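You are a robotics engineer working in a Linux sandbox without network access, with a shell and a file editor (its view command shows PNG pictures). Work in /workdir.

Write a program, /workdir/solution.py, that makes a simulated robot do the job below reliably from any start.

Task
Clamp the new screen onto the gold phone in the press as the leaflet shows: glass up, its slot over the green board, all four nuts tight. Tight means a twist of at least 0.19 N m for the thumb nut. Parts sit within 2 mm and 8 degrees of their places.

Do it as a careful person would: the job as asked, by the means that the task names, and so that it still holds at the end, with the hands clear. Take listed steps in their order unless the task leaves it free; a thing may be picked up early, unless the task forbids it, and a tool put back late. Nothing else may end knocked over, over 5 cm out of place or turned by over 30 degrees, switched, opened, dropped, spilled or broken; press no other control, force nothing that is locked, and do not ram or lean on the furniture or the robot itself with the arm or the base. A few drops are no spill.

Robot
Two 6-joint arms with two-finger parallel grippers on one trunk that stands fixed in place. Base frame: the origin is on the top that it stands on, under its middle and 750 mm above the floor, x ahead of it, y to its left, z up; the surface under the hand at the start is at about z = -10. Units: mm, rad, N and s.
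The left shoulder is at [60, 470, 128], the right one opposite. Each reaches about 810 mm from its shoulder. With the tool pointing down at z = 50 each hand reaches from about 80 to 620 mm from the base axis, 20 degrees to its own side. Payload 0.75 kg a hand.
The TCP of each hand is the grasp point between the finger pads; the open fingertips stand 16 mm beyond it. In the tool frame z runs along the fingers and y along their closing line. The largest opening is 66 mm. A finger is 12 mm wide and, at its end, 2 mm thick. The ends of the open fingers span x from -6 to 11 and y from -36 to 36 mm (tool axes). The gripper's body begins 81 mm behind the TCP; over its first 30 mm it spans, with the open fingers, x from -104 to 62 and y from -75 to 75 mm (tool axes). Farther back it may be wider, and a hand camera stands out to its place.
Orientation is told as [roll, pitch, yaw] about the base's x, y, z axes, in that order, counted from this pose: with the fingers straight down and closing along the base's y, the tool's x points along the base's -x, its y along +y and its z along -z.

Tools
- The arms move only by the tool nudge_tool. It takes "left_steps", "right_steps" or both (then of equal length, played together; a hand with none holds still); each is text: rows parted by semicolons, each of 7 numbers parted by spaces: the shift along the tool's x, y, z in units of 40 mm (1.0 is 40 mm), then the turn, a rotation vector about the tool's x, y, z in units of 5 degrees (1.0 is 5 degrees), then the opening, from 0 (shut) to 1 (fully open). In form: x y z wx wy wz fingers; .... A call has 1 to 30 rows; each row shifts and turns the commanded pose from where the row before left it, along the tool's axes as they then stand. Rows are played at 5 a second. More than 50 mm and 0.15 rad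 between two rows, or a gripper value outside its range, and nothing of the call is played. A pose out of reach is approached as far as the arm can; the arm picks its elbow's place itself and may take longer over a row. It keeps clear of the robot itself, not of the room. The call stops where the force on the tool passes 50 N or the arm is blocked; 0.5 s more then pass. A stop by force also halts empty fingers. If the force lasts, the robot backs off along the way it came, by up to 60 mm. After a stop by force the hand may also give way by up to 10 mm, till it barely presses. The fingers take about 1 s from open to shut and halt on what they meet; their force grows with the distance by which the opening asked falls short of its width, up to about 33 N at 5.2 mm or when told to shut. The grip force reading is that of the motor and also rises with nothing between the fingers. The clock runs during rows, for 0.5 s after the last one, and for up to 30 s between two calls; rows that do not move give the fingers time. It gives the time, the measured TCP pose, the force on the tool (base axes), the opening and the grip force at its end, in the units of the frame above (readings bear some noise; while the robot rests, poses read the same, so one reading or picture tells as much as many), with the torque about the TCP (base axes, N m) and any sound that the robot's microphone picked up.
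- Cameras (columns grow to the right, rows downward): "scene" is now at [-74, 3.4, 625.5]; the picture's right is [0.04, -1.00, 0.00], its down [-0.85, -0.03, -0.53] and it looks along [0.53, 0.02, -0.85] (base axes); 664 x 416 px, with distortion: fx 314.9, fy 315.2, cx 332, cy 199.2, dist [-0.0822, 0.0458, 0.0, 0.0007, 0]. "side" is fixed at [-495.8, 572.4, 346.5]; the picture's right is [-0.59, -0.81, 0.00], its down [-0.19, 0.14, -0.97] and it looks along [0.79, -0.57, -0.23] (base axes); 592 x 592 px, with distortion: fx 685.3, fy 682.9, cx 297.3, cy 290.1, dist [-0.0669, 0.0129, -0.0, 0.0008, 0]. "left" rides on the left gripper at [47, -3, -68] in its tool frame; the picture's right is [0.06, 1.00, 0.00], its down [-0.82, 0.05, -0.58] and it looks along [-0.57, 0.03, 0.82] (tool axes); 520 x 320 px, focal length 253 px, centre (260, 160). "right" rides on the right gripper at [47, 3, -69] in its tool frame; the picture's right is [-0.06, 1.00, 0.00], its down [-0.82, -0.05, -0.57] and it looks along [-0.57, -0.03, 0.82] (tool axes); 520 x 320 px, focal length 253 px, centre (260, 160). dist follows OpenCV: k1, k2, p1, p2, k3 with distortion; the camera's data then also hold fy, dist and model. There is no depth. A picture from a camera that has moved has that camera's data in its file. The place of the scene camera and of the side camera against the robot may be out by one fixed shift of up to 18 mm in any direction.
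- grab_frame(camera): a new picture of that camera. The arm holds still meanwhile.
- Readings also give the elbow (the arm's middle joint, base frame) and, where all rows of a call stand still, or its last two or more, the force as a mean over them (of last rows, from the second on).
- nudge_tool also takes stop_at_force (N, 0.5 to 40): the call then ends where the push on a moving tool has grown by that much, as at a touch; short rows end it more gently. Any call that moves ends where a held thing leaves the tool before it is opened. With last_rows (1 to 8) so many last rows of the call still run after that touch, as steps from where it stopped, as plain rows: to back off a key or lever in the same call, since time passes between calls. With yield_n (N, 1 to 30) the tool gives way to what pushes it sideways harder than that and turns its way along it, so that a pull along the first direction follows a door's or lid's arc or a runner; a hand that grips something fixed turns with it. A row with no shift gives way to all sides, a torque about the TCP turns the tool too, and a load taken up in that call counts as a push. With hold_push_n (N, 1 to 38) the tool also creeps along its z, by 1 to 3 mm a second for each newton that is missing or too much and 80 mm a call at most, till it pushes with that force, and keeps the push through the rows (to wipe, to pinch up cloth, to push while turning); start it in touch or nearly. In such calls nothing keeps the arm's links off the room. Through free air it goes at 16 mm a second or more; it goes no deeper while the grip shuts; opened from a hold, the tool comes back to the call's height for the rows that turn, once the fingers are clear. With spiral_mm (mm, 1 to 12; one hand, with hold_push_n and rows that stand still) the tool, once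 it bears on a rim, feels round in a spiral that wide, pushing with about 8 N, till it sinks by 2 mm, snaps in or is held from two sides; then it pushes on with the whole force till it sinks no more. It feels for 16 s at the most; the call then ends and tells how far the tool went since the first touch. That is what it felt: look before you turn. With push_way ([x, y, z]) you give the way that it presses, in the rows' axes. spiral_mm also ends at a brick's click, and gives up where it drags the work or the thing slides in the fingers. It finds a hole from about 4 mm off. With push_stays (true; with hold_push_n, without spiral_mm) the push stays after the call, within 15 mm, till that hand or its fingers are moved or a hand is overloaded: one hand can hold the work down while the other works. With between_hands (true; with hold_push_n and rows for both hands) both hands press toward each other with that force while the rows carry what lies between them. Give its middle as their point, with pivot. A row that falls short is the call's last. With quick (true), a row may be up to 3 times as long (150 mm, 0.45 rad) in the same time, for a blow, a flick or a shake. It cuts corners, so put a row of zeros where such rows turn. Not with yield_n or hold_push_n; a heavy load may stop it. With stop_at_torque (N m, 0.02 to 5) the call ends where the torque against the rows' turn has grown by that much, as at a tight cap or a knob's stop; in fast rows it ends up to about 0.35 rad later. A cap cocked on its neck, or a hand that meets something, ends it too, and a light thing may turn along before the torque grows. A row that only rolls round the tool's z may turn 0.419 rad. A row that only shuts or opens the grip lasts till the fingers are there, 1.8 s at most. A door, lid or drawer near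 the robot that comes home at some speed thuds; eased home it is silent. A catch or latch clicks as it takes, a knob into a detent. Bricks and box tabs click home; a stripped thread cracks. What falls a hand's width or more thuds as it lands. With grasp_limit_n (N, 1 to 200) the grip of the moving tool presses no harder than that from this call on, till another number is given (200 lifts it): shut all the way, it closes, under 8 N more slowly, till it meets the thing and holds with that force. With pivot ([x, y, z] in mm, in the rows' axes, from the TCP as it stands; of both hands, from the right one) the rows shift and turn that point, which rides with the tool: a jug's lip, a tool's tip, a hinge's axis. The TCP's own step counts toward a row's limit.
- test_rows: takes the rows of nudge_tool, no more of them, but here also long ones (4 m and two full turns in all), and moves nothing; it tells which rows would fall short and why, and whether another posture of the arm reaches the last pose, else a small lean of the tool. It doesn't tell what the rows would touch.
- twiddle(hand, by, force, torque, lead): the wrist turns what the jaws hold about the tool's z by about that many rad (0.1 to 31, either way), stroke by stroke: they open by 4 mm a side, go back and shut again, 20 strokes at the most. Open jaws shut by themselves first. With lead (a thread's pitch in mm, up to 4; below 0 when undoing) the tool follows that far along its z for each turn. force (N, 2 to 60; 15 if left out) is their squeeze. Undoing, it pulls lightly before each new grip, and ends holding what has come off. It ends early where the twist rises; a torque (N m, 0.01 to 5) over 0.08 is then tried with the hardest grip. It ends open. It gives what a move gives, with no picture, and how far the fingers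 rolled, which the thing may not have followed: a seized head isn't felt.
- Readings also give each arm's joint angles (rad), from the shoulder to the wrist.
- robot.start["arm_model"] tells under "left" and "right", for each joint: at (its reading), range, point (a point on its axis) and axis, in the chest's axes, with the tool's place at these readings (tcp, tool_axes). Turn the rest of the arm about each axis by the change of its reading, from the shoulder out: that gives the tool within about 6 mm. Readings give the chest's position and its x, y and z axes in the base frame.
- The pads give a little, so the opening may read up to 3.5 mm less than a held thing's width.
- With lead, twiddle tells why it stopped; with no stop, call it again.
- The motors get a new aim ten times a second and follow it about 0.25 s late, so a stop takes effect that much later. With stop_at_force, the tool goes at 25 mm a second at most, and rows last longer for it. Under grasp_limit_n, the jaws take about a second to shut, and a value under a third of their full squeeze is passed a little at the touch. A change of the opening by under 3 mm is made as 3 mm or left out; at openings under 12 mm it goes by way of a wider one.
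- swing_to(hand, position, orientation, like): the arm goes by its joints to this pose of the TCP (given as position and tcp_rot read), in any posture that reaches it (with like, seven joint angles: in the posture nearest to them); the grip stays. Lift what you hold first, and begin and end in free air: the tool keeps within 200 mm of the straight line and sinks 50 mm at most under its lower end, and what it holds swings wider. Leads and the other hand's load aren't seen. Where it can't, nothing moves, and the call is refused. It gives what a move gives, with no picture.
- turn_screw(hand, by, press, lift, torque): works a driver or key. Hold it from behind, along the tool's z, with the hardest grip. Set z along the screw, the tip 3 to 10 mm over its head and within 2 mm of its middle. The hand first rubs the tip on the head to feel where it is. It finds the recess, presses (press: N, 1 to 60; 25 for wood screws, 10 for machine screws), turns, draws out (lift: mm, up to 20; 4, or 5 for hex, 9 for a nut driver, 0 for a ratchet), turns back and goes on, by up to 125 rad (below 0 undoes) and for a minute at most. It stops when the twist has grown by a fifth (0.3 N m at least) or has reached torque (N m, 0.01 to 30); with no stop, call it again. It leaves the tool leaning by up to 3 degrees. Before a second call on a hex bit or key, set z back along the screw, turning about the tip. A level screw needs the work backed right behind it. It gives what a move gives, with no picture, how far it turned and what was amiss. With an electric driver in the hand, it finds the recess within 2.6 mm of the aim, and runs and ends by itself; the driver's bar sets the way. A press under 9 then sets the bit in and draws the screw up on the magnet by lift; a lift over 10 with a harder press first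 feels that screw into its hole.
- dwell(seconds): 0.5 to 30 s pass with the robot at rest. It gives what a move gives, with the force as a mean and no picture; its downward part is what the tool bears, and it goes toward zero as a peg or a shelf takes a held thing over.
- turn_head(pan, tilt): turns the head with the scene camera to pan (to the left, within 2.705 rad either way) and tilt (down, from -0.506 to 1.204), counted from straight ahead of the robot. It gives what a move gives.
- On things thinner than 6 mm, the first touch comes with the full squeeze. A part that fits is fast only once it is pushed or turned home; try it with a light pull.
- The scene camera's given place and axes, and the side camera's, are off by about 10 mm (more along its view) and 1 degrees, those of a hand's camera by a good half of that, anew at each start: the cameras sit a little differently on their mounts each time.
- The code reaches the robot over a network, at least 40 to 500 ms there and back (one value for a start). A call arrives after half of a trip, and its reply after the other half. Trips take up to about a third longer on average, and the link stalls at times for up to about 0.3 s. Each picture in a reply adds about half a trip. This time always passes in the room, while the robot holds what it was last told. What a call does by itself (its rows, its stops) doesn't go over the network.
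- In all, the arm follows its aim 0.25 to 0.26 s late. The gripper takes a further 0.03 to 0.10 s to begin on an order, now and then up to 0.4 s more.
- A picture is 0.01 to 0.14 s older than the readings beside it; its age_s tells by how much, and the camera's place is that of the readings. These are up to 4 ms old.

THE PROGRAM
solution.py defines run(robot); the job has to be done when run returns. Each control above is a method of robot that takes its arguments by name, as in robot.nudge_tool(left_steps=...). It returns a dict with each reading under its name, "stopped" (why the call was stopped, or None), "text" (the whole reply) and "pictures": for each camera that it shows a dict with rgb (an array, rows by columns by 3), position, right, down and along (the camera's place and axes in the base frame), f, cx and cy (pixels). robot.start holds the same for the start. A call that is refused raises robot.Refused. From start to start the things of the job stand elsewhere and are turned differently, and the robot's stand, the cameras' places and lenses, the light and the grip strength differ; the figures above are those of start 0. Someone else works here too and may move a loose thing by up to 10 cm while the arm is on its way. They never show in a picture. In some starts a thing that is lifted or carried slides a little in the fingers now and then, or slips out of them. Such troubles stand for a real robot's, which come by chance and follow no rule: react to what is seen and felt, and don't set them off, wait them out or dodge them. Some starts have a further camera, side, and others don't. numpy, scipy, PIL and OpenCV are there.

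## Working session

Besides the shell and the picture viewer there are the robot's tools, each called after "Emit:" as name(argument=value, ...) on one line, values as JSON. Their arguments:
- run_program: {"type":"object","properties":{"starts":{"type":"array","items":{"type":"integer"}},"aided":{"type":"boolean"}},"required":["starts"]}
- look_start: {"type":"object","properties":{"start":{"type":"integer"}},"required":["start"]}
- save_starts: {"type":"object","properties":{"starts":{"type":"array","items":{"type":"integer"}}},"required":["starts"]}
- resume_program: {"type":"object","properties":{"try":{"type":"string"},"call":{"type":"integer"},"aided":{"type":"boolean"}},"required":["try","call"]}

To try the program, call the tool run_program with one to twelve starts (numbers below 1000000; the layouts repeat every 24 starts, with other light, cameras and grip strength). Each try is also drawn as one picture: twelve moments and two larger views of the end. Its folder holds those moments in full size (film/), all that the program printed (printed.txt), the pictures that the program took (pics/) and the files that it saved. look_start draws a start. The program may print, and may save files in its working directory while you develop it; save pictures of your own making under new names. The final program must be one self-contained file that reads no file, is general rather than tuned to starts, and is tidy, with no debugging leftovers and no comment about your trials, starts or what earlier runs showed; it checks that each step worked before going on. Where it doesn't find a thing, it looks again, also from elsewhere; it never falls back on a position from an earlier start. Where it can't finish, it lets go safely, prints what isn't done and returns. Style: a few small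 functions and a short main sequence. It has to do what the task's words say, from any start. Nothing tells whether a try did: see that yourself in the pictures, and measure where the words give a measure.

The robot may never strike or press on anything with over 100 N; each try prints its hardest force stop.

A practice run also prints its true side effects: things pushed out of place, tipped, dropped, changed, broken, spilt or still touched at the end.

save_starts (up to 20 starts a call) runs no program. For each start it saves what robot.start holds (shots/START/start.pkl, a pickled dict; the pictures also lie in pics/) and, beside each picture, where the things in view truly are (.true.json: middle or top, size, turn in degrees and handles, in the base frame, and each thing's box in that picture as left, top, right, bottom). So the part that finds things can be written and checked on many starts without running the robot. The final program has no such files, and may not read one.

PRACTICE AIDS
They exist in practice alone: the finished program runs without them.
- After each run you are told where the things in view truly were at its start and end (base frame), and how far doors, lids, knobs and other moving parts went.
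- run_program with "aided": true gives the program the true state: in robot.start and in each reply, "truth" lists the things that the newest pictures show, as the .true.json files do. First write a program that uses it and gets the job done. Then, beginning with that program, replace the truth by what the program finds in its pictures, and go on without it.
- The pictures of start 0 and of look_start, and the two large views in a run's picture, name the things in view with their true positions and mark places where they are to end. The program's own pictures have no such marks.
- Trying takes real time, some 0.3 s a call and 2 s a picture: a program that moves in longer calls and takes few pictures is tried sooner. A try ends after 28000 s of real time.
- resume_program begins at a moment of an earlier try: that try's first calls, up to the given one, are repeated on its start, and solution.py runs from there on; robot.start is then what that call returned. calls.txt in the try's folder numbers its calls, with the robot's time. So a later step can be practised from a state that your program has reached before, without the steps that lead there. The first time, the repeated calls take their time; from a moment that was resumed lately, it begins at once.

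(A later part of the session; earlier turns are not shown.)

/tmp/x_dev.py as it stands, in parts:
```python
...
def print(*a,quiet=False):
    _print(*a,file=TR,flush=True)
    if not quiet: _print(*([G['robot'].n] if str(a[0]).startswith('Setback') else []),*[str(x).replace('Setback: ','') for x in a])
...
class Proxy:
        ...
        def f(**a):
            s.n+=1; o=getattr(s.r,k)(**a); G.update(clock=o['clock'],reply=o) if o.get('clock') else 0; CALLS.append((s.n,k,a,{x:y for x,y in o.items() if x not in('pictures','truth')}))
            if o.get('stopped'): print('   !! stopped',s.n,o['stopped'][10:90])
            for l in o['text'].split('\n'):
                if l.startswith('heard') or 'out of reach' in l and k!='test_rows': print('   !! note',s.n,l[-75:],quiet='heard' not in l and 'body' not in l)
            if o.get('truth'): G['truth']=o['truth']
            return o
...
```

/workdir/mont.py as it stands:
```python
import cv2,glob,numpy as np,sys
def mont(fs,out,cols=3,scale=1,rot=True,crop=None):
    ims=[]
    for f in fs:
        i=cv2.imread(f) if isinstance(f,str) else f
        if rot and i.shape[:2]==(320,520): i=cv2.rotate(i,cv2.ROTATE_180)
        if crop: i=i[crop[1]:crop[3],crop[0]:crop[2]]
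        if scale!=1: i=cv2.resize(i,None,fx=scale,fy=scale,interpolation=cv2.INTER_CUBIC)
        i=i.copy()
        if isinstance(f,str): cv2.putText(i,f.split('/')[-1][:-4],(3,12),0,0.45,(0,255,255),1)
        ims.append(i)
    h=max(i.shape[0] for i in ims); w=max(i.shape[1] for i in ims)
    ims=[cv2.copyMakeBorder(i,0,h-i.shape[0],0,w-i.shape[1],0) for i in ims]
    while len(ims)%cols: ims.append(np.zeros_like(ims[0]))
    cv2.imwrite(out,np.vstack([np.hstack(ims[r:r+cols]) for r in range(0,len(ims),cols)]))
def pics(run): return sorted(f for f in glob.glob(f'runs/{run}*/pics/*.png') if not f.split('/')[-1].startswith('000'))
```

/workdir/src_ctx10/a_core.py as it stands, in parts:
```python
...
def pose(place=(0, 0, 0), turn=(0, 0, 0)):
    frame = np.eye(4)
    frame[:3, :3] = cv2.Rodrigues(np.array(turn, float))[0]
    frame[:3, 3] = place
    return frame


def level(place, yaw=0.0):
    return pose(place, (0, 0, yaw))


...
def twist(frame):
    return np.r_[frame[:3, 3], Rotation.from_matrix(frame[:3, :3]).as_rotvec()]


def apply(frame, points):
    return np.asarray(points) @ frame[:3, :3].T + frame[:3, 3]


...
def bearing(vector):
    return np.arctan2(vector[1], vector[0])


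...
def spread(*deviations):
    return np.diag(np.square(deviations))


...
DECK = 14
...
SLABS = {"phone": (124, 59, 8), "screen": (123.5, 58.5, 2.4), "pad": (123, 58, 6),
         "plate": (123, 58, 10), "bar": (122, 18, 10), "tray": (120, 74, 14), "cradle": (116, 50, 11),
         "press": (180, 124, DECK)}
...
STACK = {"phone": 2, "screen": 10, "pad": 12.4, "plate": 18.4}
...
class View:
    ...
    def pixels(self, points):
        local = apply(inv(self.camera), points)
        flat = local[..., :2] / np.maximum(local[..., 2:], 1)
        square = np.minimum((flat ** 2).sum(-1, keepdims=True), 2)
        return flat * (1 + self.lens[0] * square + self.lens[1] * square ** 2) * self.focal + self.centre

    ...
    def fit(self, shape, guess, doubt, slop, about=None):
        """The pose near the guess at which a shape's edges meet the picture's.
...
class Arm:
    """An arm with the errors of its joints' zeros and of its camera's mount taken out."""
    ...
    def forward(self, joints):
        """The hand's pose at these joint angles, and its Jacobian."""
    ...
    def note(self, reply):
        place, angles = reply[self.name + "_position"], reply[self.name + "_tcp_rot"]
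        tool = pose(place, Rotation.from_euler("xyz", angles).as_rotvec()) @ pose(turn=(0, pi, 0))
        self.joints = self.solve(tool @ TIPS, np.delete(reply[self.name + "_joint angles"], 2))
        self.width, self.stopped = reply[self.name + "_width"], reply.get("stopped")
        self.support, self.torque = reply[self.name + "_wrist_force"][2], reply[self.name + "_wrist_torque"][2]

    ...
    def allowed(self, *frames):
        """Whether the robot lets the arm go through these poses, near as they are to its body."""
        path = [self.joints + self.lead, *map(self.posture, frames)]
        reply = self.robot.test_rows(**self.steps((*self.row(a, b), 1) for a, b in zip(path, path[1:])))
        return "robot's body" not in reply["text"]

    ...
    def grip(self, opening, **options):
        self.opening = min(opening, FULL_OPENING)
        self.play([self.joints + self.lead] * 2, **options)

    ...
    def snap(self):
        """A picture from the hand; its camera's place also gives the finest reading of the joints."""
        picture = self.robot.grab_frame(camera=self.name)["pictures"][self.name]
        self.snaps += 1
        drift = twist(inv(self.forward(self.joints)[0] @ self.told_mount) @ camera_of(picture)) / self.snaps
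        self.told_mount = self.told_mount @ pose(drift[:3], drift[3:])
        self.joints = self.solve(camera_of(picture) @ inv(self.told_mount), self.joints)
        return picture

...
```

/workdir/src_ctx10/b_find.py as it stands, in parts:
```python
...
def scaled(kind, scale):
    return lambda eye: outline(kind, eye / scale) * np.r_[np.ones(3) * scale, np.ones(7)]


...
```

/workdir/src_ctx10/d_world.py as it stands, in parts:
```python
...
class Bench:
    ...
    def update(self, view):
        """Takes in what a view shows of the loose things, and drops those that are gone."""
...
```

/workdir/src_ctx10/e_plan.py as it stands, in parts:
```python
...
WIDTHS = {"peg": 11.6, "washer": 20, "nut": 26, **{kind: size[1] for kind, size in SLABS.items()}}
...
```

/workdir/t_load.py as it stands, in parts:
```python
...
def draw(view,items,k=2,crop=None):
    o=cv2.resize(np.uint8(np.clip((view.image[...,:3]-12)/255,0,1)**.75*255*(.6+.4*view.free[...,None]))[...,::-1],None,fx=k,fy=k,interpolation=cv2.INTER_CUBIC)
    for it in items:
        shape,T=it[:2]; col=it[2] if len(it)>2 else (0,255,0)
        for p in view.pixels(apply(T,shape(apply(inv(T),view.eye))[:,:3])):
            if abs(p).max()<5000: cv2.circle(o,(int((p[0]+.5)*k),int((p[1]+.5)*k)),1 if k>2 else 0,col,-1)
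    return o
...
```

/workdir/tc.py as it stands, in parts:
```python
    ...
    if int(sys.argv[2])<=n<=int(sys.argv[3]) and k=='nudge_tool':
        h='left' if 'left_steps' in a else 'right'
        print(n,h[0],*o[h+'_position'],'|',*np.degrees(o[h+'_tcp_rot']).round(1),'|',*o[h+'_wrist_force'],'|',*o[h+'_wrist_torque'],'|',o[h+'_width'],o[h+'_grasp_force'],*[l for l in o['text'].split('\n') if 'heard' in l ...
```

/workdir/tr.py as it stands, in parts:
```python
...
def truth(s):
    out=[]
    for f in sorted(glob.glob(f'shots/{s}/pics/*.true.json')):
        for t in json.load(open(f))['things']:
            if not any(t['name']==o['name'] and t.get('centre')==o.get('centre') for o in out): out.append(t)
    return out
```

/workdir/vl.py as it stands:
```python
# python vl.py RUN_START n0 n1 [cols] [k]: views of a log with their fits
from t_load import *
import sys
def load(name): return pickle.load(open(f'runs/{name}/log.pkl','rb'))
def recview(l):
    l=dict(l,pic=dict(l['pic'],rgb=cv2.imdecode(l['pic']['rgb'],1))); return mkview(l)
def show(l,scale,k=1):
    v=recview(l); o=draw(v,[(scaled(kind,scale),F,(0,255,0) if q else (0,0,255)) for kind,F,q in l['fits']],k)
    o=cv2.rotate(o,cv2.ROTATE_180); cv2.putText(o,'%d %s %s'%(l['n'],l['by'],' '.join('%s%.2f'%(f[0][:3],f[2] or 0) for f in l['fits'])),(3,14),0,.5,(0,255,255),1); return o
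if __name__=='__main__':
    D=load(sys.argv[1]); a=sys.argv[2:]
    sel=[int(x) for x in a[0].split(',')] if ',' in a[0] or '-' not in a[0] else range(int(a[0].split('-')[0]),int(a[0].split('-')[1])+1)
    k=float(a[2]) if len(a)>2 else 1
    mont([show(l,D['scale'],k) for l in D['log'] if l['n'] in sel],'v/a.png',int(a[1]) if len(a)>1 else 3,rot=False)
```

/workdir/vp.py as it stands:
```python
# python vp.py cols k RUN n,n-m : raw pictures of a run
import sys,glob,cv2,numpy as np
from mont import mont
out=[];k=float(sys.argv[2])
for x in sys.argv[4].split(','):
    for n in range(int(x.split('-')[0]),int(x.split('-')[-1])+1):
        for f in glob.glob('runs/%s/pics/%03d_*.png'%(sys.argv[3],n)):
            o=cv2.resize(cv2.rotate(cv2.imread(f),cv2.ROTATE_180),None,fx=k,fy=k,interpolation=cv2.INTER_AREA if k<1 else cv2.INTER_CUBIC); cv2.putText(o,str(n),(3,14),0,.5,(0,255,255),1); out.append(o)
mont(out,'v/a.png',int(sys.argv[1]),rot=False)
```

View /workdir/v/a.png

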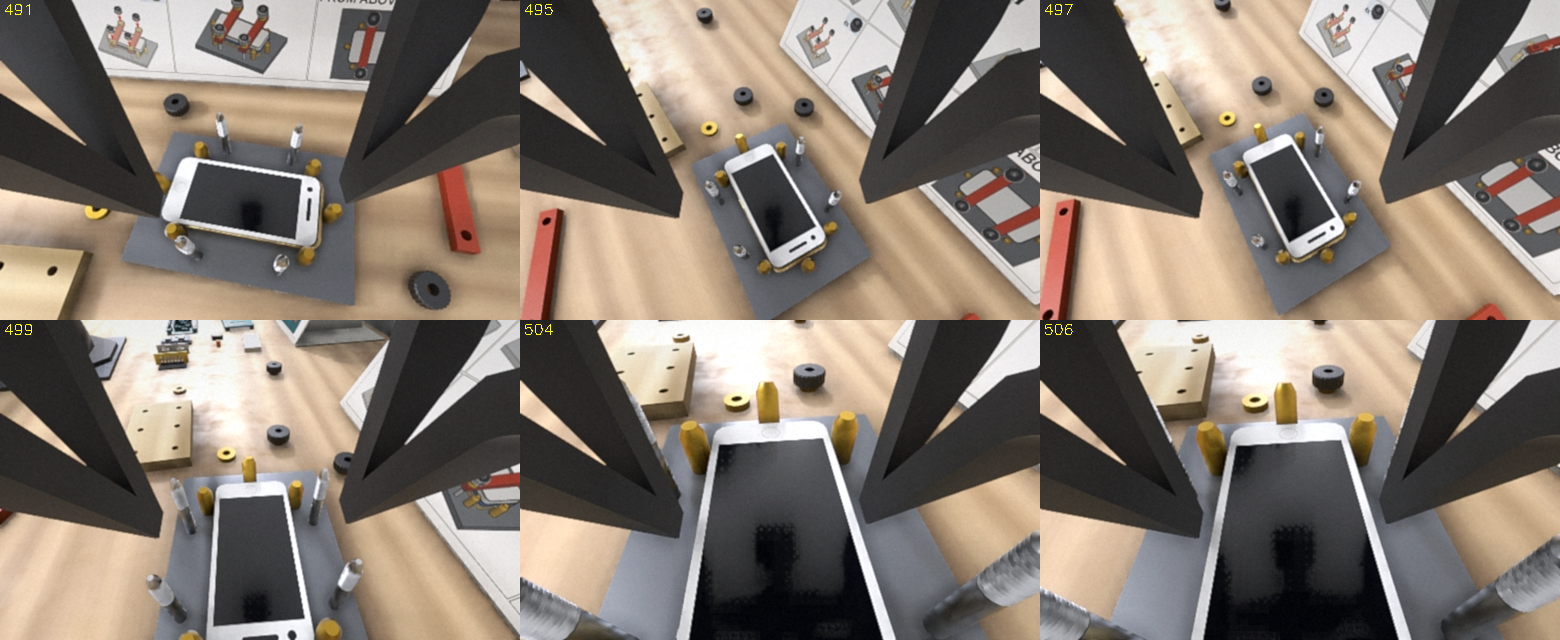

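```bash
cd /workdir; ./tt 049_start47 1724 1790 | cut -c1-100 | head -50; grep "HOLD" runs/049_start26/trace.txt | tail -9 | sed 's/  */ /g'
```

```text
 1724 grip 38.9 0.1
 1725 move z110.0 [ 0.5 -1.5 1.6 -0.4 -0.4 0.2] F [ 0.8 1.9 -3.8]
 1726 refit press 0.92 [-0. -0.3 0.3 -0.3 0.1 0. ] z0.3
step 20 nuts call 1726 t 4382
 1727 move z190.0 [-1.5 -1.5 -0.3 1.4 0. -0. ] F [5.1 2.7 1.6]
 1729 move z85.3 [ 0.9 -0. -4. 0.1 0.3 -0.2] F [ 1.5 -2.3 -3.1]
 1731 move z190.0 [ 1. -2.6 0.6 -1.2 -1.1 0.2] F [ 5.2 -2. 2.2]
 1732 move z110.0 [ 1.2 -0.9 -5.2 -1. 0.1 0. ] F [-5.9 -6.6 -1.5]
 1733 move z50.7 [ 0.4 0.9 -2. 0.1 0.1 0.1] F [-0.1 0.6 3.1]
 1734 hold_down z15.7 [-0.4 0.2 -0.1 0. 0.1 0.1] F [-0.3 1. 3.6]
 1735 HOLD right [ 383.3 -109.9 9.3] [-0. -0.4 0.9] 23.7 t 4412 2395.6
 1736 move z110.0 [-2.5 3.9 -7.1 1.1 0.3 -0.1] F [-6. 13.2 -2.4]
 1737 move z83.5 [ 0.2 -0.3 -1.6 0.4 -0.1 -0.2] F [-0.1 -1.6 3.1]
 1738 refit press 0.90 [ 0.4 -0.2 -1.3 -0.2 -0.2 0.2] z-1.0
 1738 refit nut 0.80 [ 1.4 -2.2 -1.3 -0. -0. -2.1] z58.8
 1740 trim [ 1.6 -3.1] moved [ 0.5 -1.6]
 1741 move z60.8 [ 2.9 -0.8 1.6 -0.4 -0.4 0.2] F [ 1.6 -1.5 3.3]
 1743 grip 42.0 0.1
 1744 turn -2.68 roll 2.67 T -0.11 w 42.0 z62.1 [305. 7.5]
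 1745 turn 0.10 roll 2.60 T 0.11 w 42.0 z60.7 [305.3 9.3]
 1746 refit nut 0.77 [-2.3 3. 1.9 0. 0. -0.6] z60.7
 1747 move z60.8 [-0.2 -0.1 0.2 -0.1 -0. -0. ] F [ 7.8 -12.8 0.1]
 1750 trim [-0.4 1.2] moved [-1.6 2.7]
 1752 trim [ 0.6 -0.8] moved [ 0.1 -0.8]
 1753 grip 25.8 32.9
 1754 swivel 0.20 roll 2.41 T 0.23 w 25.4 z61.3 [300.8 14.7]
 1755 swivel 0.32 roll 2.10 T 0.33 w 25.6 z61.5 [303.6 17.6]
 1756 grip 40.5 0.1
 1757 turn -0.60 roll 2.67 T -0.13 w 40.5 z63.0 [301.5 16.3]
 1758 turn 0.10 roll 2.59 T 0.14 w 40.5 z62.9 [302.5 15.4]
 1759 refit nut 0.82 [ 0. -0.5 0.5 0. -0. -0.4] z61.2
 1761 trim [-2.7 0.1] moved [-1.8 -1.2]
 1762 grip 25.8 32.8
 1763 swivel 0.20 roll 2.39 T 0.31 w 25.4 z62.8 [300.6 13.3]
 1764 swivel 0.24 roll 2.16 T 0.47 w 25.8 z62.8 [301.4 14.7]
 1765 swivel 0.14 roll 2.02 T 0.36 w 25.8 z62.8 [302.8 15.6]
 1766 grip 40.7 0.1
 1767 turn -0.69 roll 2.68 T -0.09 w 40.7 z63.8 [300.1 16.3]
 1768 turn 0.10 roll 2.60 T 0.11 w 40.7 z63.9 [301.2 15.2]
 1769 refit nut 0.88 [-0. -0.1 -0.2 0.1 -0. -1.2] z61.1
 1770 move z60.8 [ 3.2 -0.2 2.2 -0.5 -0.3 0.4] F [ 0.9 -1.6 3.8]
 1773 trim [-3.9 0.7] moved [-4.6 0.5]
 1774 grip 25.8 32.9
 1775 swivel 0.20 roll 2.42 T 0.26 w 25.4 z62.5 [300.6 14.4]
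 1776 swivel 0.26 roll 2.17 T 0.47 w 25.8 z62.3 [301.6 14.9]
 1777 swivel 0.14 roll 2.03 T 0.34 w 25.8 z62.4 [302.6 15.2]
 1778 grip 40.9 0.0
 1779 turn -0.68 roll 2.67 T -0.11 w 40.9 z62.3 [299.6 15.4]
 1780 turn 0.10 roll 2.59 T 0.12 w 40.9 z62.7 [298.8 16.1]
 1781 refit nut 0.82 [ 0.4 -0.1 0. -0. 0. -0.3] z61.1
 2027 HOLD right [236. -5.5 15. ] [ 0.7 -0.4 0.5] 23.1 t 3925 2949.4
 2059 HOLD right [233.2 -8.5 84.2] [ 0.7 -0.4 0.5] -4.5 t 4005 3001.8
 2067 HOLD left [110. 133.1 12.2] [-0.7 0.4 0.6] 27.0 t 4020 3025.8
 2110 HOLD right [225.3 17.9 15.7] [ 0.7 -0.4 0.5] 23.2 t 4166 3103.3
 2147 HOLD right [225.3 17.9 15.7] [ 0.7 -0.4 0.5] 23.2 t 4223 3149.9
 2168 HOLD right [225.3 17.9 15.7] [ 0.7 -0.4 0.5] 23.2 t 4252 3184.0
 2193 HOLD right [225.3 17.9 15.7] [ 0.7 -0.4 0.5] 23.2 t 4289 3220.6
 2210 HOLD right [225.3 17.9 15.7] [ 0.7 -0.4 0.5] 23.2 t 4314 3250.8
 2229 HOLD right [225.3 17.9 15.7] [ 0.7 -0.4 0.5] 23.2 t 4336 3276.7
```

```bash
cd /workdir; ./tt 049_start26 2189 2232 | cut -c1-100 | grep -v "grip"
```

```text
 2189 swivel 0.14 roll 1.85 T 0.55 w 22.6 z54.2 [205.6 104.9]
 2189 TIGHT True [28.8 44.7] 8.4 yaw -29.4
 2192 move z110.0 [-0.5 2.3 -0.6 -0.1 -0.3 0.1] F [-0.4 -0.5 -4.8]
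 2193 refit press 0.90 [-0.4 0.7 -1.7 -0. -0.1 -0.2] z0.6
step 20 nuts call 2193 t 4289
 2193 HOLD right [225.3 17.9 15.7] [ 0.7 -0.4 0.5] 23.2 t 4289 3220.6
 2194 move z110.0 [ 2.5 -0.9 0.9 -0. -0.4 -0.1] F [ 3.6 -9.7 0.9]
 2195 move z77.8 [ 0.5 -2.8 -1.5 -0.2 -0.3 -0.2] F [ 1.8 -0.8 3.3]
 2196 refit press 0.87 [-0. 0.6 -1. -0. -0.2 0.1] z-0.4
 2196 refit nut 0.80 [ 0.5 -2. -1.5 -0. 0. 0.4] z53.3
 2197 move z54.4 [-2.9 1.7 0.9 -0. 0.3 -0.1] F [-0.7 -2.4 3.2]
 2200 turn -2.68 roll 2.67 T -0.03 w 36.7 z55.3 [152. 132.5]
 2201 turn 0.10 roll 2.59 T 0.11 w 36.7 z55.5 [151.8 131.8]
 2202 refit nut 0.98 [-0.4 2.5 1.6 -0. 0. -2.2] z54.9
 2203 move z54.4 [ 0.9 -0.6 0.8 -0.2 -0.4 -0.2] F [ 2. -9.3 -0.5]
 2206 swivel 0.20 roll 2.41 T 0.53 w 22.6 z55.3 [155.6 133.5]
 2207 swivel 0.14 roll 2.26 T 0.52 w 22.6 z55.2 [156. 133.8]
 2207 TIGHT True [-28.8 44.7] 8.6 yaw -29.5
 2209 move z110.0 [-0.3 2.3 -2.4 0.5 0.3 0.6] F [-1.2 1.3 -5.2]
 2210 refit press 0.93 [-10.7 0.9 0.1 -0. -0.1 -13.1] z-0.2
step 20 nuts call 2210 t 4314
 2210 HOLD right [225.3 17.9 15.7] [ 0.7 -0.4 0.5] 23.2 t 4314 3250.8
 2211 move z110.0 [ 2.9 -0.2 -1.1 0. -0.6 -0.4] F [-0.7 9.8 -2.7]
 2212 move z76.7 [-2.4 -1.5 3.4 0.1 0.2 0.2] F [ 0.2 -1.5 3.8]
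 2213 refit press 0.92 [ 0.3 -0. 0.3 0.1 -0.2 -0.1] z0.1
 2213 refit nut 0.85 [ 0.9 -1.6 -1.7 -0. 0. 1.4] z53.2
 2215 trim [ 3.6 -0.6] moved [ 2.8 -0.7]
 2216 move z54.4 [ 1. -0.2 0.1 -0.2 -0.1 -0.2] F [-1.1 -1.7 3. ]
 2219 turn -0.60 roll 0.59 T -0.11 w 36.7 z54.3 [97.1 65.6]
 2220 turn 0.10 roll 0.51 T 0.14 w 36.7 z54.4 [97.4 65.6]
 2221 refit nut 0.72 [ 0.3 0.5 0.9 -0. 0. 2.1] z54.1
 2223 trim [-0.3 -1.5] moved [-0.5 -1.8]
 2225 swivel 0.20 roll 0.33 T 0.59 w 22.6 z54.2 [95.8 65.9]
 2226 swivel 0.14 roll 0.19 T 0.58 w 22.6 z54.2 [95.8 66.5]
 2226 TIGHT True [-28.8 -44.7] 9.6 yaw -42.7
 2228 move z110.0 [-0.4 2.3 0.3 0.4 -0.1 0.6] F [ 0. 1.4 -5.6]
 2229 refit press 0.94 [ 1.2 -4.4 -0.3 -0. -0.2 -7. ] z-0.2
step 20 nuts call 2229 t 4336
 2229 HOLD right [225.3 17.9 15.7] [ 0.7 -0.4 0.5] 23.2 t 4336 3276.7
 2230 move z110.0 [-0.8 -0.9 -1.4 -0. 0. -0. ] F [-3. 10.5 -2.4]
 2231 move z77.0 [ 2. -2.5 0.1 0.1 0.1 -0.2] F [-1. -2.9 4.2]
 2232 refit press 0.94 [-0. 0. 0.5 -0.1 -0.2 -0.1] z0.3
 2232 refit nut 0.83 [ 0.7 -1.4 -1.4 -0. 0. -2.1] z54.2
```

```bash
cd /workdir && cat > t62.py <<'E'
from vl import *
D=load(sys.argv[1])
for n,k,a,o in D['calls']:
    if int(sys.argv[2])<=n<=int(sys.argv[3]) and k!='grab_frame':
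        h='left' if 'left_steps' in a else 'right'
        if k=='test_rows': print(n,k,h,o['text'][:300].replace('\n',' | '))
        else: print(n,h[0],o[h+'_position'],np.degrees(o[h+'_tcp_rot']).round(1),np.round(o[h+'_joint angles'],2).tolist(),o[h+'_width'],[l[:200] for l in o['text'].split('\n') if 'reach' in l])
E
grep -n "HOLD\|TROUBLE" runs/049_start27/trace.txt | cut -d: -f2- | sed 's/  */ /g' | head -24; python t62.py 049_start27 1488 1499
```

```text
 TROUBLE 568 confirm
 958 HOLD right [303. 28.2 9. ] [ 0.4 -0.7 0.6] 21.0 t 1463 1463.3
 1008 HOLD right [303. 28.2 9. ] [ 0.4 -0.7 0.6] 21.0 t 1707 1553.6
 TROUBLE 1081 hold_down
 1096 HOLD right [306.8 31.2 9.2] [ 0.7 -0.4 0.6] 20.4 t 2047 1711.5
 TROUBLE 1162 hold_down
 TROUBLE 1177 hold_down
 TROUBLE 1191 hold_down
 1206 HOLD right [148.3 93.4 7.6] [-0.4 -0. 0.9] 21.9 t 2451 1944.4
 1268 HOLD right [148.3 93.4 7.6] [-0.4 -0. 0.9] 21.9 t 2755 2048.2
 1307 HOLD right [310.3 42. 8.9] [ 0.7 -0.4 0.6] 19.6 t 2945 2127.8
 1342 HOLD right [310.3 42. 8.9] [ 0.7 -0.4 0.6] 19.6 t 3080 2174.0
 1377 HOLD right [310.3 42. 8.9] [ 0.7 -0.4 0.6] 19.6 t 3229 2223.0
 1413 HOLD right [310.3 42. 8.9] [ 0.7 -0.4 0.6] 19.6 t 3367 2269.7
 1440 HOLD right [310.3 42. 8.9] [ 0.7 -0.4 0.6] 19.6 t 3492 2306.7
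 TROUBLE 1483 hold_down
 TROUBLE 1499 hold_down
 TROUBLE 1516 hold_down
 TROUBLE 1541 hold_down
 TROUBLE 1567 hold_down
 TROUBLE 1584 hold_down
 TROUBLE 1600 hold_down
 TROUBLE 1617 hold_down
 TROUBLE 1617 advance
1489 test_rows right right hand would fall short: row 1, 2 (row 1: the arm would meet the robot's body; short by 20.0 mm and 0.07 rad; no clear posture reaches the last pose from here; it does with the tool turned by [0.122, 0.175, 0.14] rad about the base axes)
1490 test_rows right right hand would fall short: row 1, 2 (row 1: the arm would meet the robot's body; short by 62.0 mm and 0.209 rad; no clear posture reaches the last pose from here; it does with the tool turned by [0.209, 0.367, 0.314] rad about the base axes)
1491 test_rows right right hand would fall short: row 1, 2 (row 1: the arm would meet the robot's body; short by 20.0 mm and 0.035 rad; no clear posture reaches the last pose from here; it does with the tool turned by [0.122, 0.175, 0.14] rad about the base axes)
1492 test_rows right every row is in reach
1493 test_rows right every row is in reach
1494 l [299.0, 392.0, 198.2] [-5.9  0.   1.1] [0.24, -0.37, 0.0, 2.05, 0.1, 1.44, 0.24] 66.0 []
1495 r [260.1, 44.7, 117.3] [  0.5   1.3 123.3] [1.2, 0.8, 0.0, 0.69, -0.01, 1.67, -0.95] 0.0 []
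1496 r [149.3, 95.6, 106.0] [-27.5  27.2 128.1] [1.63, 0.91, 0.0, 0.67, -0.66, 1.64, -0.74] 0.0 []
1497 r [147.5, 97.4, 53.9] [-28.3  25.1 127.8] [1.63, 0.91, 0.0, 0.83, -0.65, 1.47, -0.62] 0.0 []
1498 r [145.0, 96.4, 32.8] [-27.2  25.4 128.1] [1.63, 0.94, 0.0, 0.84, -0.64, 1.46, -0.61] 0.0 ["right hand out of reach, approached as far as the arm can: row 3 (row 3: the arm would meet the robot's body; short by 16.0 mm and 0.0 rad)"]
1499 r [145.0, 96.4, 32.8] [-27.2  25.4 128.1] [1.63, 0.94, 0.0, 0.84, -0.64, 1.46, -0.61] 0.0 ["right hand out of reach, approached as far as the arm can: row 1 (row 1: the arm would meet the robot's body; short by 0.0 mm and 0.0 rad)"]
```

```bash
cd /workdir && cat > t63.py <<'E'
from vl import *
D=load(sys.argv[1]); h=sys.argv[2]
for n,k,a,o in D['calls']:
    if int(sys.argv[3])<=n<=int(sys.argv[4]) and k=='nudge_tool' and n%int(sys.argv[5])==0:
        print(n,o[h+'_position'],o[h+'_wrist_force'],[l[:100] for l in o['text'].split('\n') if 'push' in l])
E
python t63.py 049_start26 right 2110 2240 5; python - <<'E'
from vl import *
D=load('049_start26')
print([ (k,o.keys()) for n,k,a,o in D['calls'] if n in (2202,)])
E
```

```text
2110 [233.2, 9.8, 14.9] [-12.3, -17.9, 23.2] []
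2120 [233.4, 10.1, 15.0] [-10.2, -13.6, 21.7] []
2130 [233.5, 10.2, 15.0] [-9.9, -14.9, 22.0] []
2135 [233.5, 10.2, 15.1] [-11.0, -14.3, 22.3] []
2140 [233.5, 10.2, 15.1] [-10.5, -14.0, 22.7] []
2145 [233.5, 10.2, 15.1] [-11.1, -14.6, 22.3] []
2155 [233.6, 10.3, 15.2] [-11.0, -14.9, 21.7] []
2160 [233.5, 10.4, 14.9] [-10.2, -12.6, 22.2] []
2165 [233.5, 10.4, 14.9] [-10.1, -14.0, 23.7] []
2170 [233.6, 10.4, 14.9] [-9.6, -13.6, 21.8] []
2175 [233.6, 10.5, 14.9] [-9.5, -13.5, 22.8] []
2180 [233.6, 10.5, 14.9] [-11.2, -13.3, 22.0] []
2185 [233.6, 10.5, 15.0] [-9.6, -13.3, 22.7] []
2190 [233.6, 10.5, 14.9] [-9.9, -13.5, 21.2] []
2195 [233.6, 10.5, 15.0] [-9.8, -12.6, 21.8] []
2200 [233.7, 10.5, 15.0] [-10.2, -13.4, 21.5] []
2205 [233.7, 10.5, 15.0] [-9.3, -12.9, 22.1] []
2220 [233.7, 10.6, 15.0] [-10.2, -13.4, 21.5] []
2225 [233.7, 10.6, 15.0] [-10.9, -11.9, 22.3] []
2230 [233.7, 10.6, 15.0] [-10.8, -12.6, 22.2] []
2235 [233.7, 10.6, 15.0] [-9.8, -14.1, 21.7] []
2240 [233.7, 10.6, 15.0] [-9.3, -13.2, 21.7] []
[('grab_frame', dict_keys(['stopped', 'text', 'taken']))]
```

```bash
cd /workdir && cat > t64.py <<'E'
from vl import *
import glob
for r in sys.argv[1:]:
  D=load(r); print(r)
  for n,k,a,o in D['calls']:
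    if k=='nudge_tool' and a.get('push_stays'):
        h='left' if 'left_steps' in a else 'right'
        R=Rotation.from_euler('xyz',o[h+'_tcp_rot']).as_matrix()
        print(' ',n,h[0],'up',R[:,2].round(1),'x',R[:,0].round(1),'F',np.round(o[h+'_wrist_force']),'T',np.round(o[h+'_wrist_torque'],1))
E
python t64.py 049_start26 049_start40
```

```text
049_start26
  1463 r up [ 0.6 -0.4  0.7] x [ 0.8  0.2 -0.6] F [-5. -4. 22.] T [-0.1  0.3  0.2]
  1569 r up [ 0.6 -0.4  0.7] x [ 0.8  0.2 -0.6] F [-2. -2. 14.] T [-0.2  0.2  0.1]
  1658 l up [-0.3  0.2  0.9] x [-0.7  0.6 -0.4] F [-2.  7. 23.] T [ 0.3 -0.1  0.1]
  1732 r up [ 0.4 -0.7  0.7] x [-0.1 -0.7 -0.7] F [-2. -1. 22.] T [ 0.1  0.1 -0. ]
  1858 l up [-0.5  0.3  0.8] x [-0.6  0.6 -0.6] F [-1.  8. 26.] T [ 0.1 -0.1  0. ]
  1901 r up [ 0.7 -0.4  0.6] x [ 0.6  0.8 -0.2] F [-12. -13.  23.] T [-1.4 -1.9 -1.1]
  2067 l up [-0.6  0.4  0.7] x [-0.6 -0.8 -0.2] F [ 2.  6. 27.] T [-0.1 -0.  -0.1]
  2110 r up [ 0.7 -0.4  0.6] x [ 0.6  0.8 -0.2] F [-12. -18.  23.] T [-1.4 -2.  -1.4]
049_start40
  1055 r up [ 0.4 -0.7  0.7] x [-0.1 -0.7 -0.7] F [-4. -2. 24.] T [ 0.1  0.1 -0. ]
  1179 l up [0.4 0.6 0.7] x [ 0.6  0.4 -0.7] F [-4.  3. 24.] T [-0.1  0.1  0. ]
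  1353 r up [ 0.4 -0.7  0.7] x [-0.1 -0.7 -0.7] F [-5. -3. 23.] T [ 0.2  0.1 -0.1]
  1473 l up [0.4 0.6 0.7] x [-0.1  0.7 -0.7] F [-5.  3. 23.] T [-0.1  0.1  0. ]
  1527 r up [ 0.4 -0.7  0.7] x [-0.1 -0.7 -0.7] F [-3. -1. 23.] T [ 0.1  0.  -0. ]
  1603 l up [0.4 0.6 0.7] x [-0.1  0.7 -0.7] F [-4.  3. 23.] T [-0.1  0.2 -0. ]
```

```bash
cd /workdir
ls runs/049_start40 runs/049_start40/film | head -30; cat vl.py
```

```text
runs/049_start40:
calls.txt
film
film.png
log.pkl
pics
printed.txt
solution.py
trace.txt

runs/049_start40/film:
00_0s.png
01_50s.png
02_138s.png
03_235s.png
04_367s.png
05_578s.png
06_880s.png
07_1085s.png
08_1336s.png
09_1643s.png
10_2245s.png
11_2531s.png
# python vl.py RUN_START n0 n1 [cols] [k]: views of a log with their fits
from t_load import *
import sys
def load(name): return pickle.load(open(f'runs/{name}/log.pkl','rb'))
def recview(l):
    l=dict(l,pic=dict(l['pic'],rgb=cv2.imdecode(l['pic']['rgb'],1))); return mkview(l)
def show(l,scale,k=1):
    v=recview(l); o=draw(v,[(scaled(kind,scale),F,(0,255,0) if q else (0,0,255)) for kind,F,q in l['fits']],k)
    o=cv2.rotate(o,cv2.ROTATE_180); cv2.putText(o,'%d %s %s'%(l['n'],l['by'],' '.join('%s%.2f'%(f[0][:3],f[2] or 0) for f in l['fits'])),(3,14),0,.5,(0,255,255),1); return o
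if __name__=='__main__':
    D=load(sys.argv[1]); a=sys.argv[2:]
    sel=[int(x) for x in a[0].split(',')] if ',' in a[0] or '-' not in a[0] else range(int(a[0].split('-')[0]),int(a[0].split('-')[1])+1)
    k=float(a[2]) if len(a)>2 else 1
    mont([show(l,D['scale'],k) for l in D['log'] if l['n'] in sel],'v/a.png',int(a[1]) if len(a)>1 else 3,rot=False)
```

```bash
cd /workdir && cat t_load.py | head -30; cat > t65.py <<'E'
# slab landing: predicted vs seen, in the HAND's yaw axes (x away from camera)
from vl import *
np.set_printoptions(suppress=True,precision=1,linewidth=200,sign=' ',floatmode='fixed')
rows={}
for r in sys.argv[1:]:
    D=load(r); s=D['scale']; L=D['log']; S=D['states'][-1]
    arms={}
    for d in S['arms']:
        a=Arm.__new__(Arm); vars(a).update(d); arms[a.name]=a
    for i,l in enumerate(L):
        if l['by']=='confirm' and L[i-1]['by']=='look' and l['fits'][-1][0] in STACK:
            part=l['fits'][-1][0]; p=L[i-1]; f=dict((k,F) for k,F,q in p['fits']); grip=inv(p['hand'])@f[part]; P=f['press']
            mv=[m for m in D['moves'] if p['n']<m['n']<l['n'] and m['by']=='lower'][-1]; a=arms[p['arm']]
            H=a.forward(mv['j']+a.offsets)[0]; sg=np.sign(H[:3,0]@P[:3,0])*np.array([1,1,0])+(0,0,1)
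            seat=pose((0,0,(DECK+STACK[part])*s)); rel=lambda P,F:(inv(P@seat)@F)[:3,3]*sg
            out='%s %4d grip%s pred%s'%(r[2:3]+r[9:],l['n'],grip[[0,2],3],rel(P,H@grip))
            pred=rel(P,H@grip); last=None
            for j in range(i,min(i+6,len(L))):
                v=L[j]
                if v['by'] not in('confirm','find_press'): break
                if j>i and v['by']=='confirm': continue
                P2=[F for k,F,q in v['fits'] if k=='press'][0]; view=recview(v)
                G=P2@seat@level((0,0,0),0 if f[part][:3,0]@P2[:3,0]>0 else pi)
                F,q,_=view.fit(scaled(part,s),G,spread(4,4,2,.003,.003,.06),5)
                out+=' |%s%.2f'%(rel(P2,F),q); last=rel(P2,F)
                if v['by']=='find_press': break
            rows.setdefault(part,[]).append((out,last-pred,last))
for k,v in rows.items():
    print(k,'top-pred',np.mean([x[1] for x in v],0),np.std([x[1] for x in v],0),'top',np.mean([x[2] for x in v],0),np.std([x[2] for x in v],0))
    if k in('pad','plate'): print('\n'.join(x[0] for x in v))
E
./mk >/dev/null; python t65.py 049_start{26,27,40,41,86} 042_start{28,29,31,32,33,34,35,46}
```

```text
import glob
exec(''.join(open(f).read() for f in sorted(glob.glob('/workdir/src/*.py'))))
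import pickle,time
from mont import mont
np.set_printoptions(suppress=True,precision=2,linewidth=170)
def draw(view,items,k=2,crop=None):
    o=cv2.resize(np.uint8(np.clip((view.image[...,:3]-12)/255,0,1)**.75*255*(.6+.4*view.free[...,None]))[...,::-1],None,fx=k,fy=k,interpolation=cv2.INTER_CUBIC)
    for it in items:
        shape,T=it[:2]; col=it[2] if len(it)>2 else (0,255,0)
        for p in view.pixels(apply(T,shape(apply(inv(T),view.eye))[:,:3])):
            if abs(p).max()<5000: cv2.circle(o,(int((p[0]+.5)*k),int((p[1]+.5)*k)),1 if k>2 else 0,col,-1)
    return o
import json
def loadpic(f):
    j=json.load(open(f[:-4]+'.json')); j['rgb']=cv2.imread(f)[...,::-1]; return j
def mkview(l):
    return View(l['pic'],l['hand']@l['mount'],[apply(l['hand'],p) for p in finger_bodies(l['width'])])
def rect(v,F,w,h,k=3,grid=20):
    X,Y=np.meshgrid(np.arange(-w,w,1/k),np.arange(h,-h,-1/k))
    im=np.uint8(np.clip(v.read(v.image[...,:3].copy(),v.pixels(apply(F,np.stack([X,Y,0*X],-1))))-12,0,255))[...,::-1].copy()
    for x in range(-(w//grid)*grid,w,grid):
        for y in range(-(h//grid)*grid,h,grid): cv2.circle(im,(int((x+w)*k),int((h-y)*k)),1+(x==0 and y==0),(255,0,0),-1)
    return im
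phone top-pred [-0.1 -0.1 -0.6] [ 0.9  0.7  0.3] top [-0.1  0.1  1.1] [ 0.7  0.5  0.1]
screen top-pred [-0.6  0.5 -3.2] [ 1.3  1.1  1.1] top [-0.0 -0.1  0.6] [ 0.5  0.7  0.2]
pad top-pred [-0.6 -0.4  0.6] [ 1.9  0.9  1.9] top [ 0.0 -0.6  1.4] [ 1.6  1.0  1.4]
926  982 grip[-2.4 -0.8] pred[ 1.9  1.9  0.4] |[ 1.1  1.7  1.0]0.92 |[ 1.7  0.9  2.4]0.87
927  533 grip[-2.5 -1.4] pred[ 0.9 -2.3  0.4] |[ 1.5 -1.3 -0.1]0.91 |[-0.1 -0.5  3.5]0.87
940  551 grip[-1.9 -2.1] pred[-0.4  1.0  0.6] |[-2.3  0.4  0.0]0.80 |[-3.4  0.3  1.5]0.78
941  463 grip[-2.1 -1.0] pred[-1.9  0.5  1.9] |[-3.7  0.4  0.9]0.83 |[-1.0 -0.7 -1.1]0.81
986  440 grip[-2.0 -2.1] pred[ 1.3 -1.4  1.9] |[ 0.6 -1.3  0.6]0.92 |[ 1.3 -1.7 -0.0]0.96
228  552 grip[-2.2 -0.2] pred[-3.1  1.7  1.6] |[ 0.7  1.4  1.2]0.91 |[ 1.5  1.9  0.5]0.70
229  564 grip[-1.3 -1.0] pred[ 0.9 -0.3  0.7] |[-1.3 -0.4  2.8]0.89 |[ 0.8 -1.7  0.7]0.79
231 1933 grip[ 0.0 -1.2] pred[ 3.1 -1.1  1.4] |[-0.7 -1.3  1.2]0.82 |[-0.2 -1.8  0.3]0.81
232  460 grip[-1.4 -0.5] pred[ 0.7 -0.1  0.2] |[-2.7 -0.4  1.8]0.85 |[-2.1 -1.0  2.4]0.91
233  469 grip[-3.0 -0.3] pred[ 1.6  0.2  0.6] |[-0.5  0.3  1.0]0.85 |[ 0.6 -0.5  0.8]0.83
234  449 grip[-2.2 -2.9] pred[ 3.0 -2.0  0.4] |[ 0.7 -0.1  0.5]0.71 |[ 2.7 -0.6  4.0]0.81
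235  771 grip[-3.0 -0.6] pred[ 0.2 -0.2  0.4] |[-2.5 -0.5  2.4]0.84 |[-1.0 -1.2  2.7]0.84
246  619 grip[-2.0 -0.2] pred[-0.3  0.2  1.0] |[-1.2 -0.2  1.0]0.78 |[-0.8 -0.8  1.1]0.92
plate top-pred [-1.5  0.1 -2.4] [ 0.8  0.8  2.8] top [-1.3  0.1 -1.7] [ 1.2  0.8  2.9]
926 1031 grip[-2.7 -0.4] pred[-0.0  2.0  0.3] |[12.6  0.6 -8.0]0.76 |[-1.0  1.1 -6.3]1.00
926 1078 grip[-0.6 -2.5] pred[ 0.2 -1.3  1.1] |[-1.4 -1.4  0.8]0.98 |[-0.8 -1.6 -0.1]1.00
927  562 grip[-2.6 -2.3] pred[ 0.4 -1.4  0.6] |[12.6 -0.2 -8.2]0.83 |[-1.2  0.7 -6.2]0.89
927  602 grip[-1.4 -2.4] pred[-0.4  0.0  0.6] |[-1.0 -1.4 -0.1]1.00 |[-0.9 -1.4 -0.5]1.00
940  580 grip[-2.7 -2.0] pred[ 0.2  0.9  0.4] |[ 4.8  0.7 -0.3]0.87 |[-1.5  0.8  0.2]1.00
941  501 grip[-2.3 -2.8] pred[ 2.8  0.3  0.1] |[12.7  0.4 -9.5]0.79 |[ 1.4  0.6 -7.0]0.98
941  543 grip[-2.6 -2.0] pred[ 0.7 -0.1  0.4] |[-0.7 -0.3 -0.6]0.93 |[-1.3 -0.2  0.4]1.00
986  469 grip[-0.2 -1.9] pred[ 0.2 -0.5  0.3] |[ 3.9 -0.3 -0.5]0.84 |[-2.7 -0.3 -0.1]1.00
228  582 grip[-0.8 -3.0] pred[ 0.9  0.1  0.7] |[ 3.9 -1.1 -0.3]0.85 |[-1.2 -1.0  0.1]1.00
229  596 grip[-0.7 -0.3] pred[-0.3  0.2  0.3] |[12.1  0.9 -7.9]0.81 |[-2.1  0.6 -5.9]0.97
229  641 grip[-2.4 -2.2] pred[-1.0  0.5  0.1] |[-2.5  0.2 -0.6]0.95 |[-3.1  0.1  0.5]1.00
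231 1961 grip[-1.4 -1.5] pred[-1.2  0.7  0.4] |[-2.8  0.5 -0.2]0.92 |[-3.2  0.6  0.1]1.00
232  486 grip[-2.0 -0.4] pred[-0.0 -0.4  1.3] |[12.9 -0.4 -8.3]0.81 |[-1.0 -0.1 -6.4]0.93
232  583 grip[-1.4 -2.5] pred[ 0.1 -0.4  1.7] |[-0.4  0.1 -0.2]0.95 |[-0.5  0.3 -0.3]1.00
233  502 grip[-2.1 -9.8] pred[ 1.0 -0.3  1.3] |[-0.5 -0.3 -1.2]0.98 |[-1.8 -0.2 -0.3]1.00
234  481 grip[-0.0 -1.7] pred[ 0.7  0.4  1.0] |[ 4.6  0.2 -0.3]0.85 |[ 0.0  0.7  0.5]0.92
235  805 grip[-0.7 -3.7] pred[-0.6 -0.3  0.3] |[-2.7  0.9 -0.2]1.00 |[-2.8  1.1 -0.1]1.00
246  656 grip[-2.0 -3.5] pred[ 0.4  0.2  0.4] |[ 0.5  0.2 -0.4]0.94 |[ 0.4  0.5 -0.1]1.00
```

```bash
cd /workdir && cat > vc.py <<'E'
# python vc.py cols k half kind RUN:n,n ... : crops round the last fit of a kind
from vl import *
out=[]; k=float(sys.argv[2]); h=int(sys.argv[3])
for a in sys.argv[5:]:
    r,ns=a.split(':'); D=load(r); sel=[]
    for x in ns.split(','): sel+=list(range(int(x.split('-')[0]),int(x.split('-')[-1])+1))
    for l in D['log']:
        if l['n'] in sel:
            f=[F for kind,F,q in l['fits'] if kind==sys.argv[4]]
            if not f: continue
            v=recview(l); o=draw(v,[],k)
            c=(v.pixels(apply(f[-1],[(0,0,30 if sys.argv[4]=='press' else 5)]))[0]+.5)*k
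            o=cv2.rotate(cv2.getRectSubPix(o,(int(2*h*k),int(2*h*k)),tuple(map(float,c))),cv2.ROTATE_180); cv2.putText(o,'%s %d'%(r.split('start')[1],l['n']),(3,14),0,.5,(0,255,255),1); out.append(o)
mont(out,'v/a.png',int(sys.argv[1]),rot=False)
E
rm -f v/a.png; python vc.py 4 2 95 press 049_start40:551-553,580-586 049_start41:463-465,501-503
```

```text
(no output)
```

View /workdir/v/a.png

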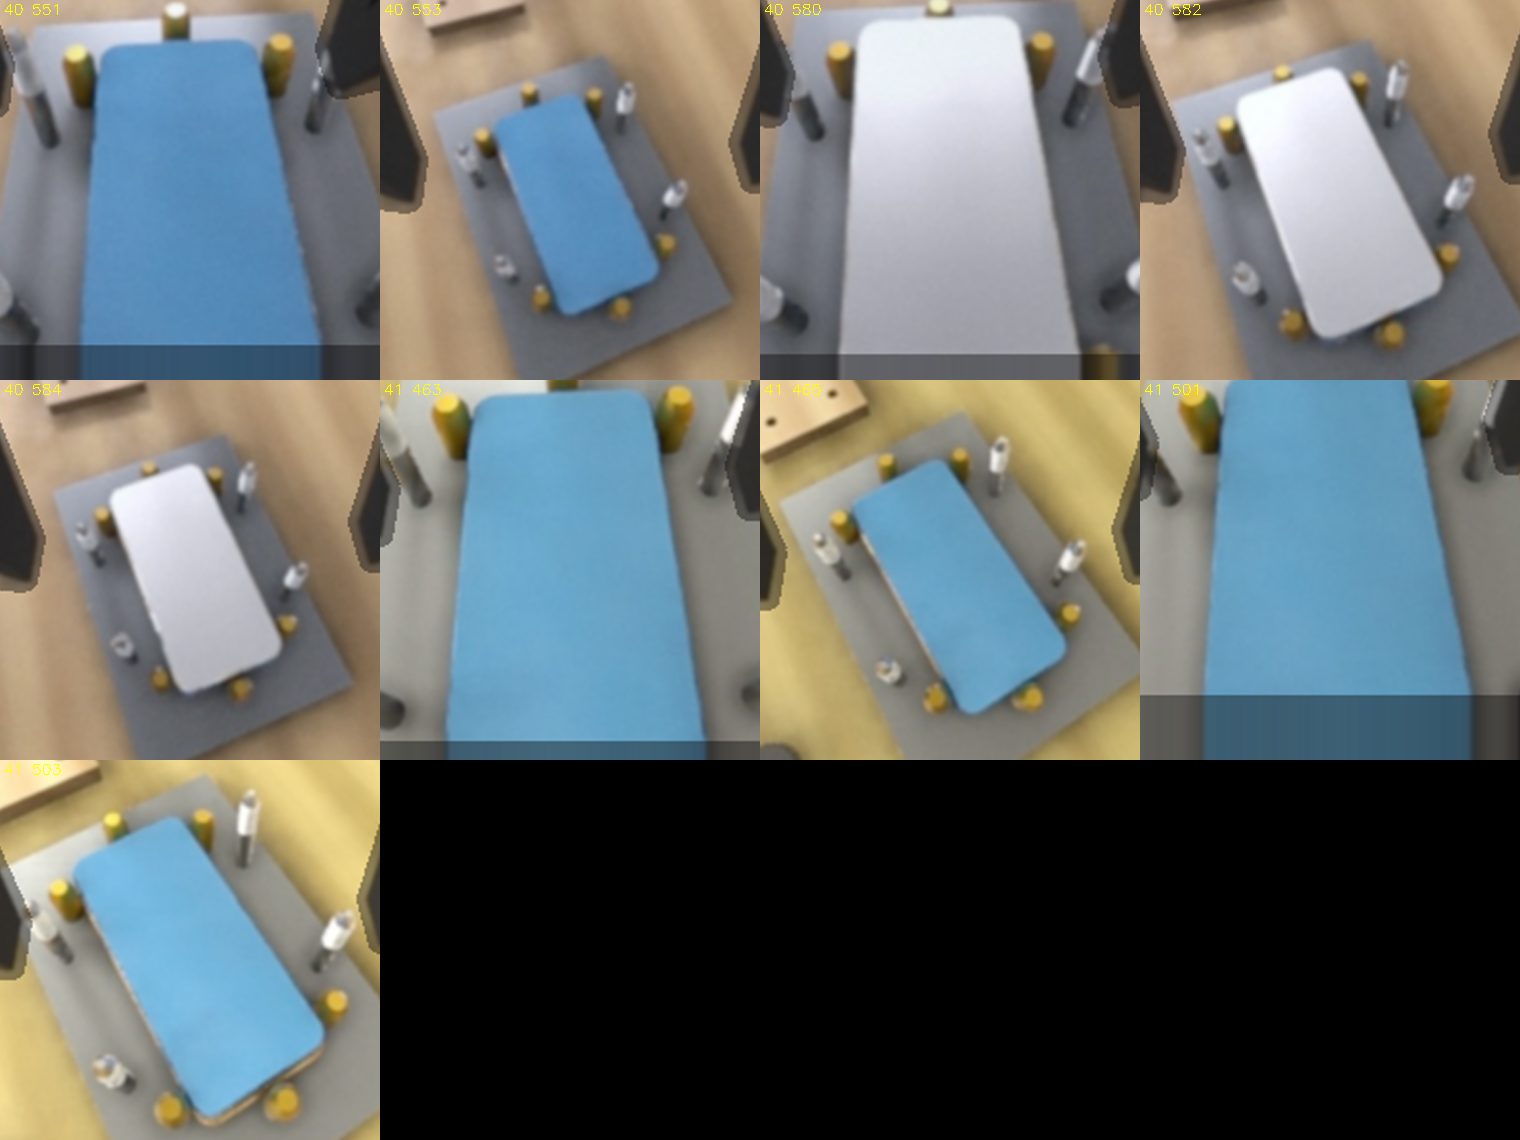

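```bash
cd /workdir
cat > t66.py <<'E'
from vl import *
np.set_printoptions(suppress=True,precision=1,linewidth=200,sign=' ',floatmode='fixed')
rows={}
for r in sys.argv[1:]:
    D=load(r); s=D['scale']; L=D['log']
    for i,l in enumerate(L):
        if l['by']=='confirm' and L[i-1]['by']=='look' and l['fits'][-1][0] in SLABS:
            part=l['fits'][-1][0]; p=L[i-1]; f=dict((k,F) for k,F,q in p['fits']); grip=inv(p['hand'])@f[part]; P=f['press']
            P2=l['fits'][0][1]; H=level((0,0,0),bearing(p['hand'][:,0]))[:3,:3]
            k=max(j for j in range(i) if L[j]['by']=='pick'); T=L[k]['fits'][0][1]
            if T[2,3]-P[2,3]>15: continue
            g0=inv(L[k]['hand'])@T
            rows.setdefault(part,[]).append(np.r_[(P-P2)[:3,3]@H,57*twist(P@inv(P2))[3:]@H[:,1],g0[[0,2],3],grip[[0,2],3],57*(grip[0,2]-g0[0,2]),57*grip[1,2],T[2,3]-P[2,3],p['width']-WIDTHS[part]*s])
print('hover-confirm press xyz,pitch | pick grip x z | hover grip x z, dpitch, roll | z on table | width')
for k,v in rows.items(): print('%6s'%k,np.median(v,0),'\n      ',np.std(v,0))
E
python t66.py 049_start{26,27,40,41,86} 042_start{28,29,31,32,33,34,35,46}
```

```text
hover-confirm press xyz,pitch | pick grip x z | hover grip x z, dpitch, roll | z on table | width
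 phone [-0.0 -0.1 -0.0 -0.0 -2.9 -0.6 -2.6 -0.3 -0.0  0.0  0.3 -0.7] 
       [ 0.3  0.3  0.1  0.1  0.9  0.6  0.9  0.6  0.3  0.2  0.8  0.1]
screen [ 0.1  0.1  0.1 -0.0 -2.4  1.8 -2.2  2.5  0.1 -0.0 10.6 -0.6] 
       [ 0.3  0.6  0.1  0.0  0.5  1.5  0.9  1.7  0.3  0.1  3.4  0.1]
   pad [-0.0 -0.1 -0.0 -0.0 -2.5 -0.9 -2.1 -1.0  0.2 -0.0 -0.4 -0.6] 
       [ 0.5  0.6  0.1  0.1  0.9  0.9  0.8  0.8  0.4  0.1  1.2  0.3]
 plate [ 0.0 -0.1 -0.1 -0.0 -2.3 -2.6 -1.4 -2.4  0.5 -0.1 -0.2 -0.7] 
       [ 0.3  0.3  0.1  0.0  0.8  0.9  0.9  2.1  0.4  0.1  2.1  0.2]
   bar [ 0.1  0.1  0.0 -0.0 -2.3 -3.5 -1.9 -3.1  0.0 -0.0 -1.1 -1.0] 
       [ 0.5  0.4  0.2  0.1  0.8  1.3  0.9  1.5  0.5  0.0  1.0  0.1]
```

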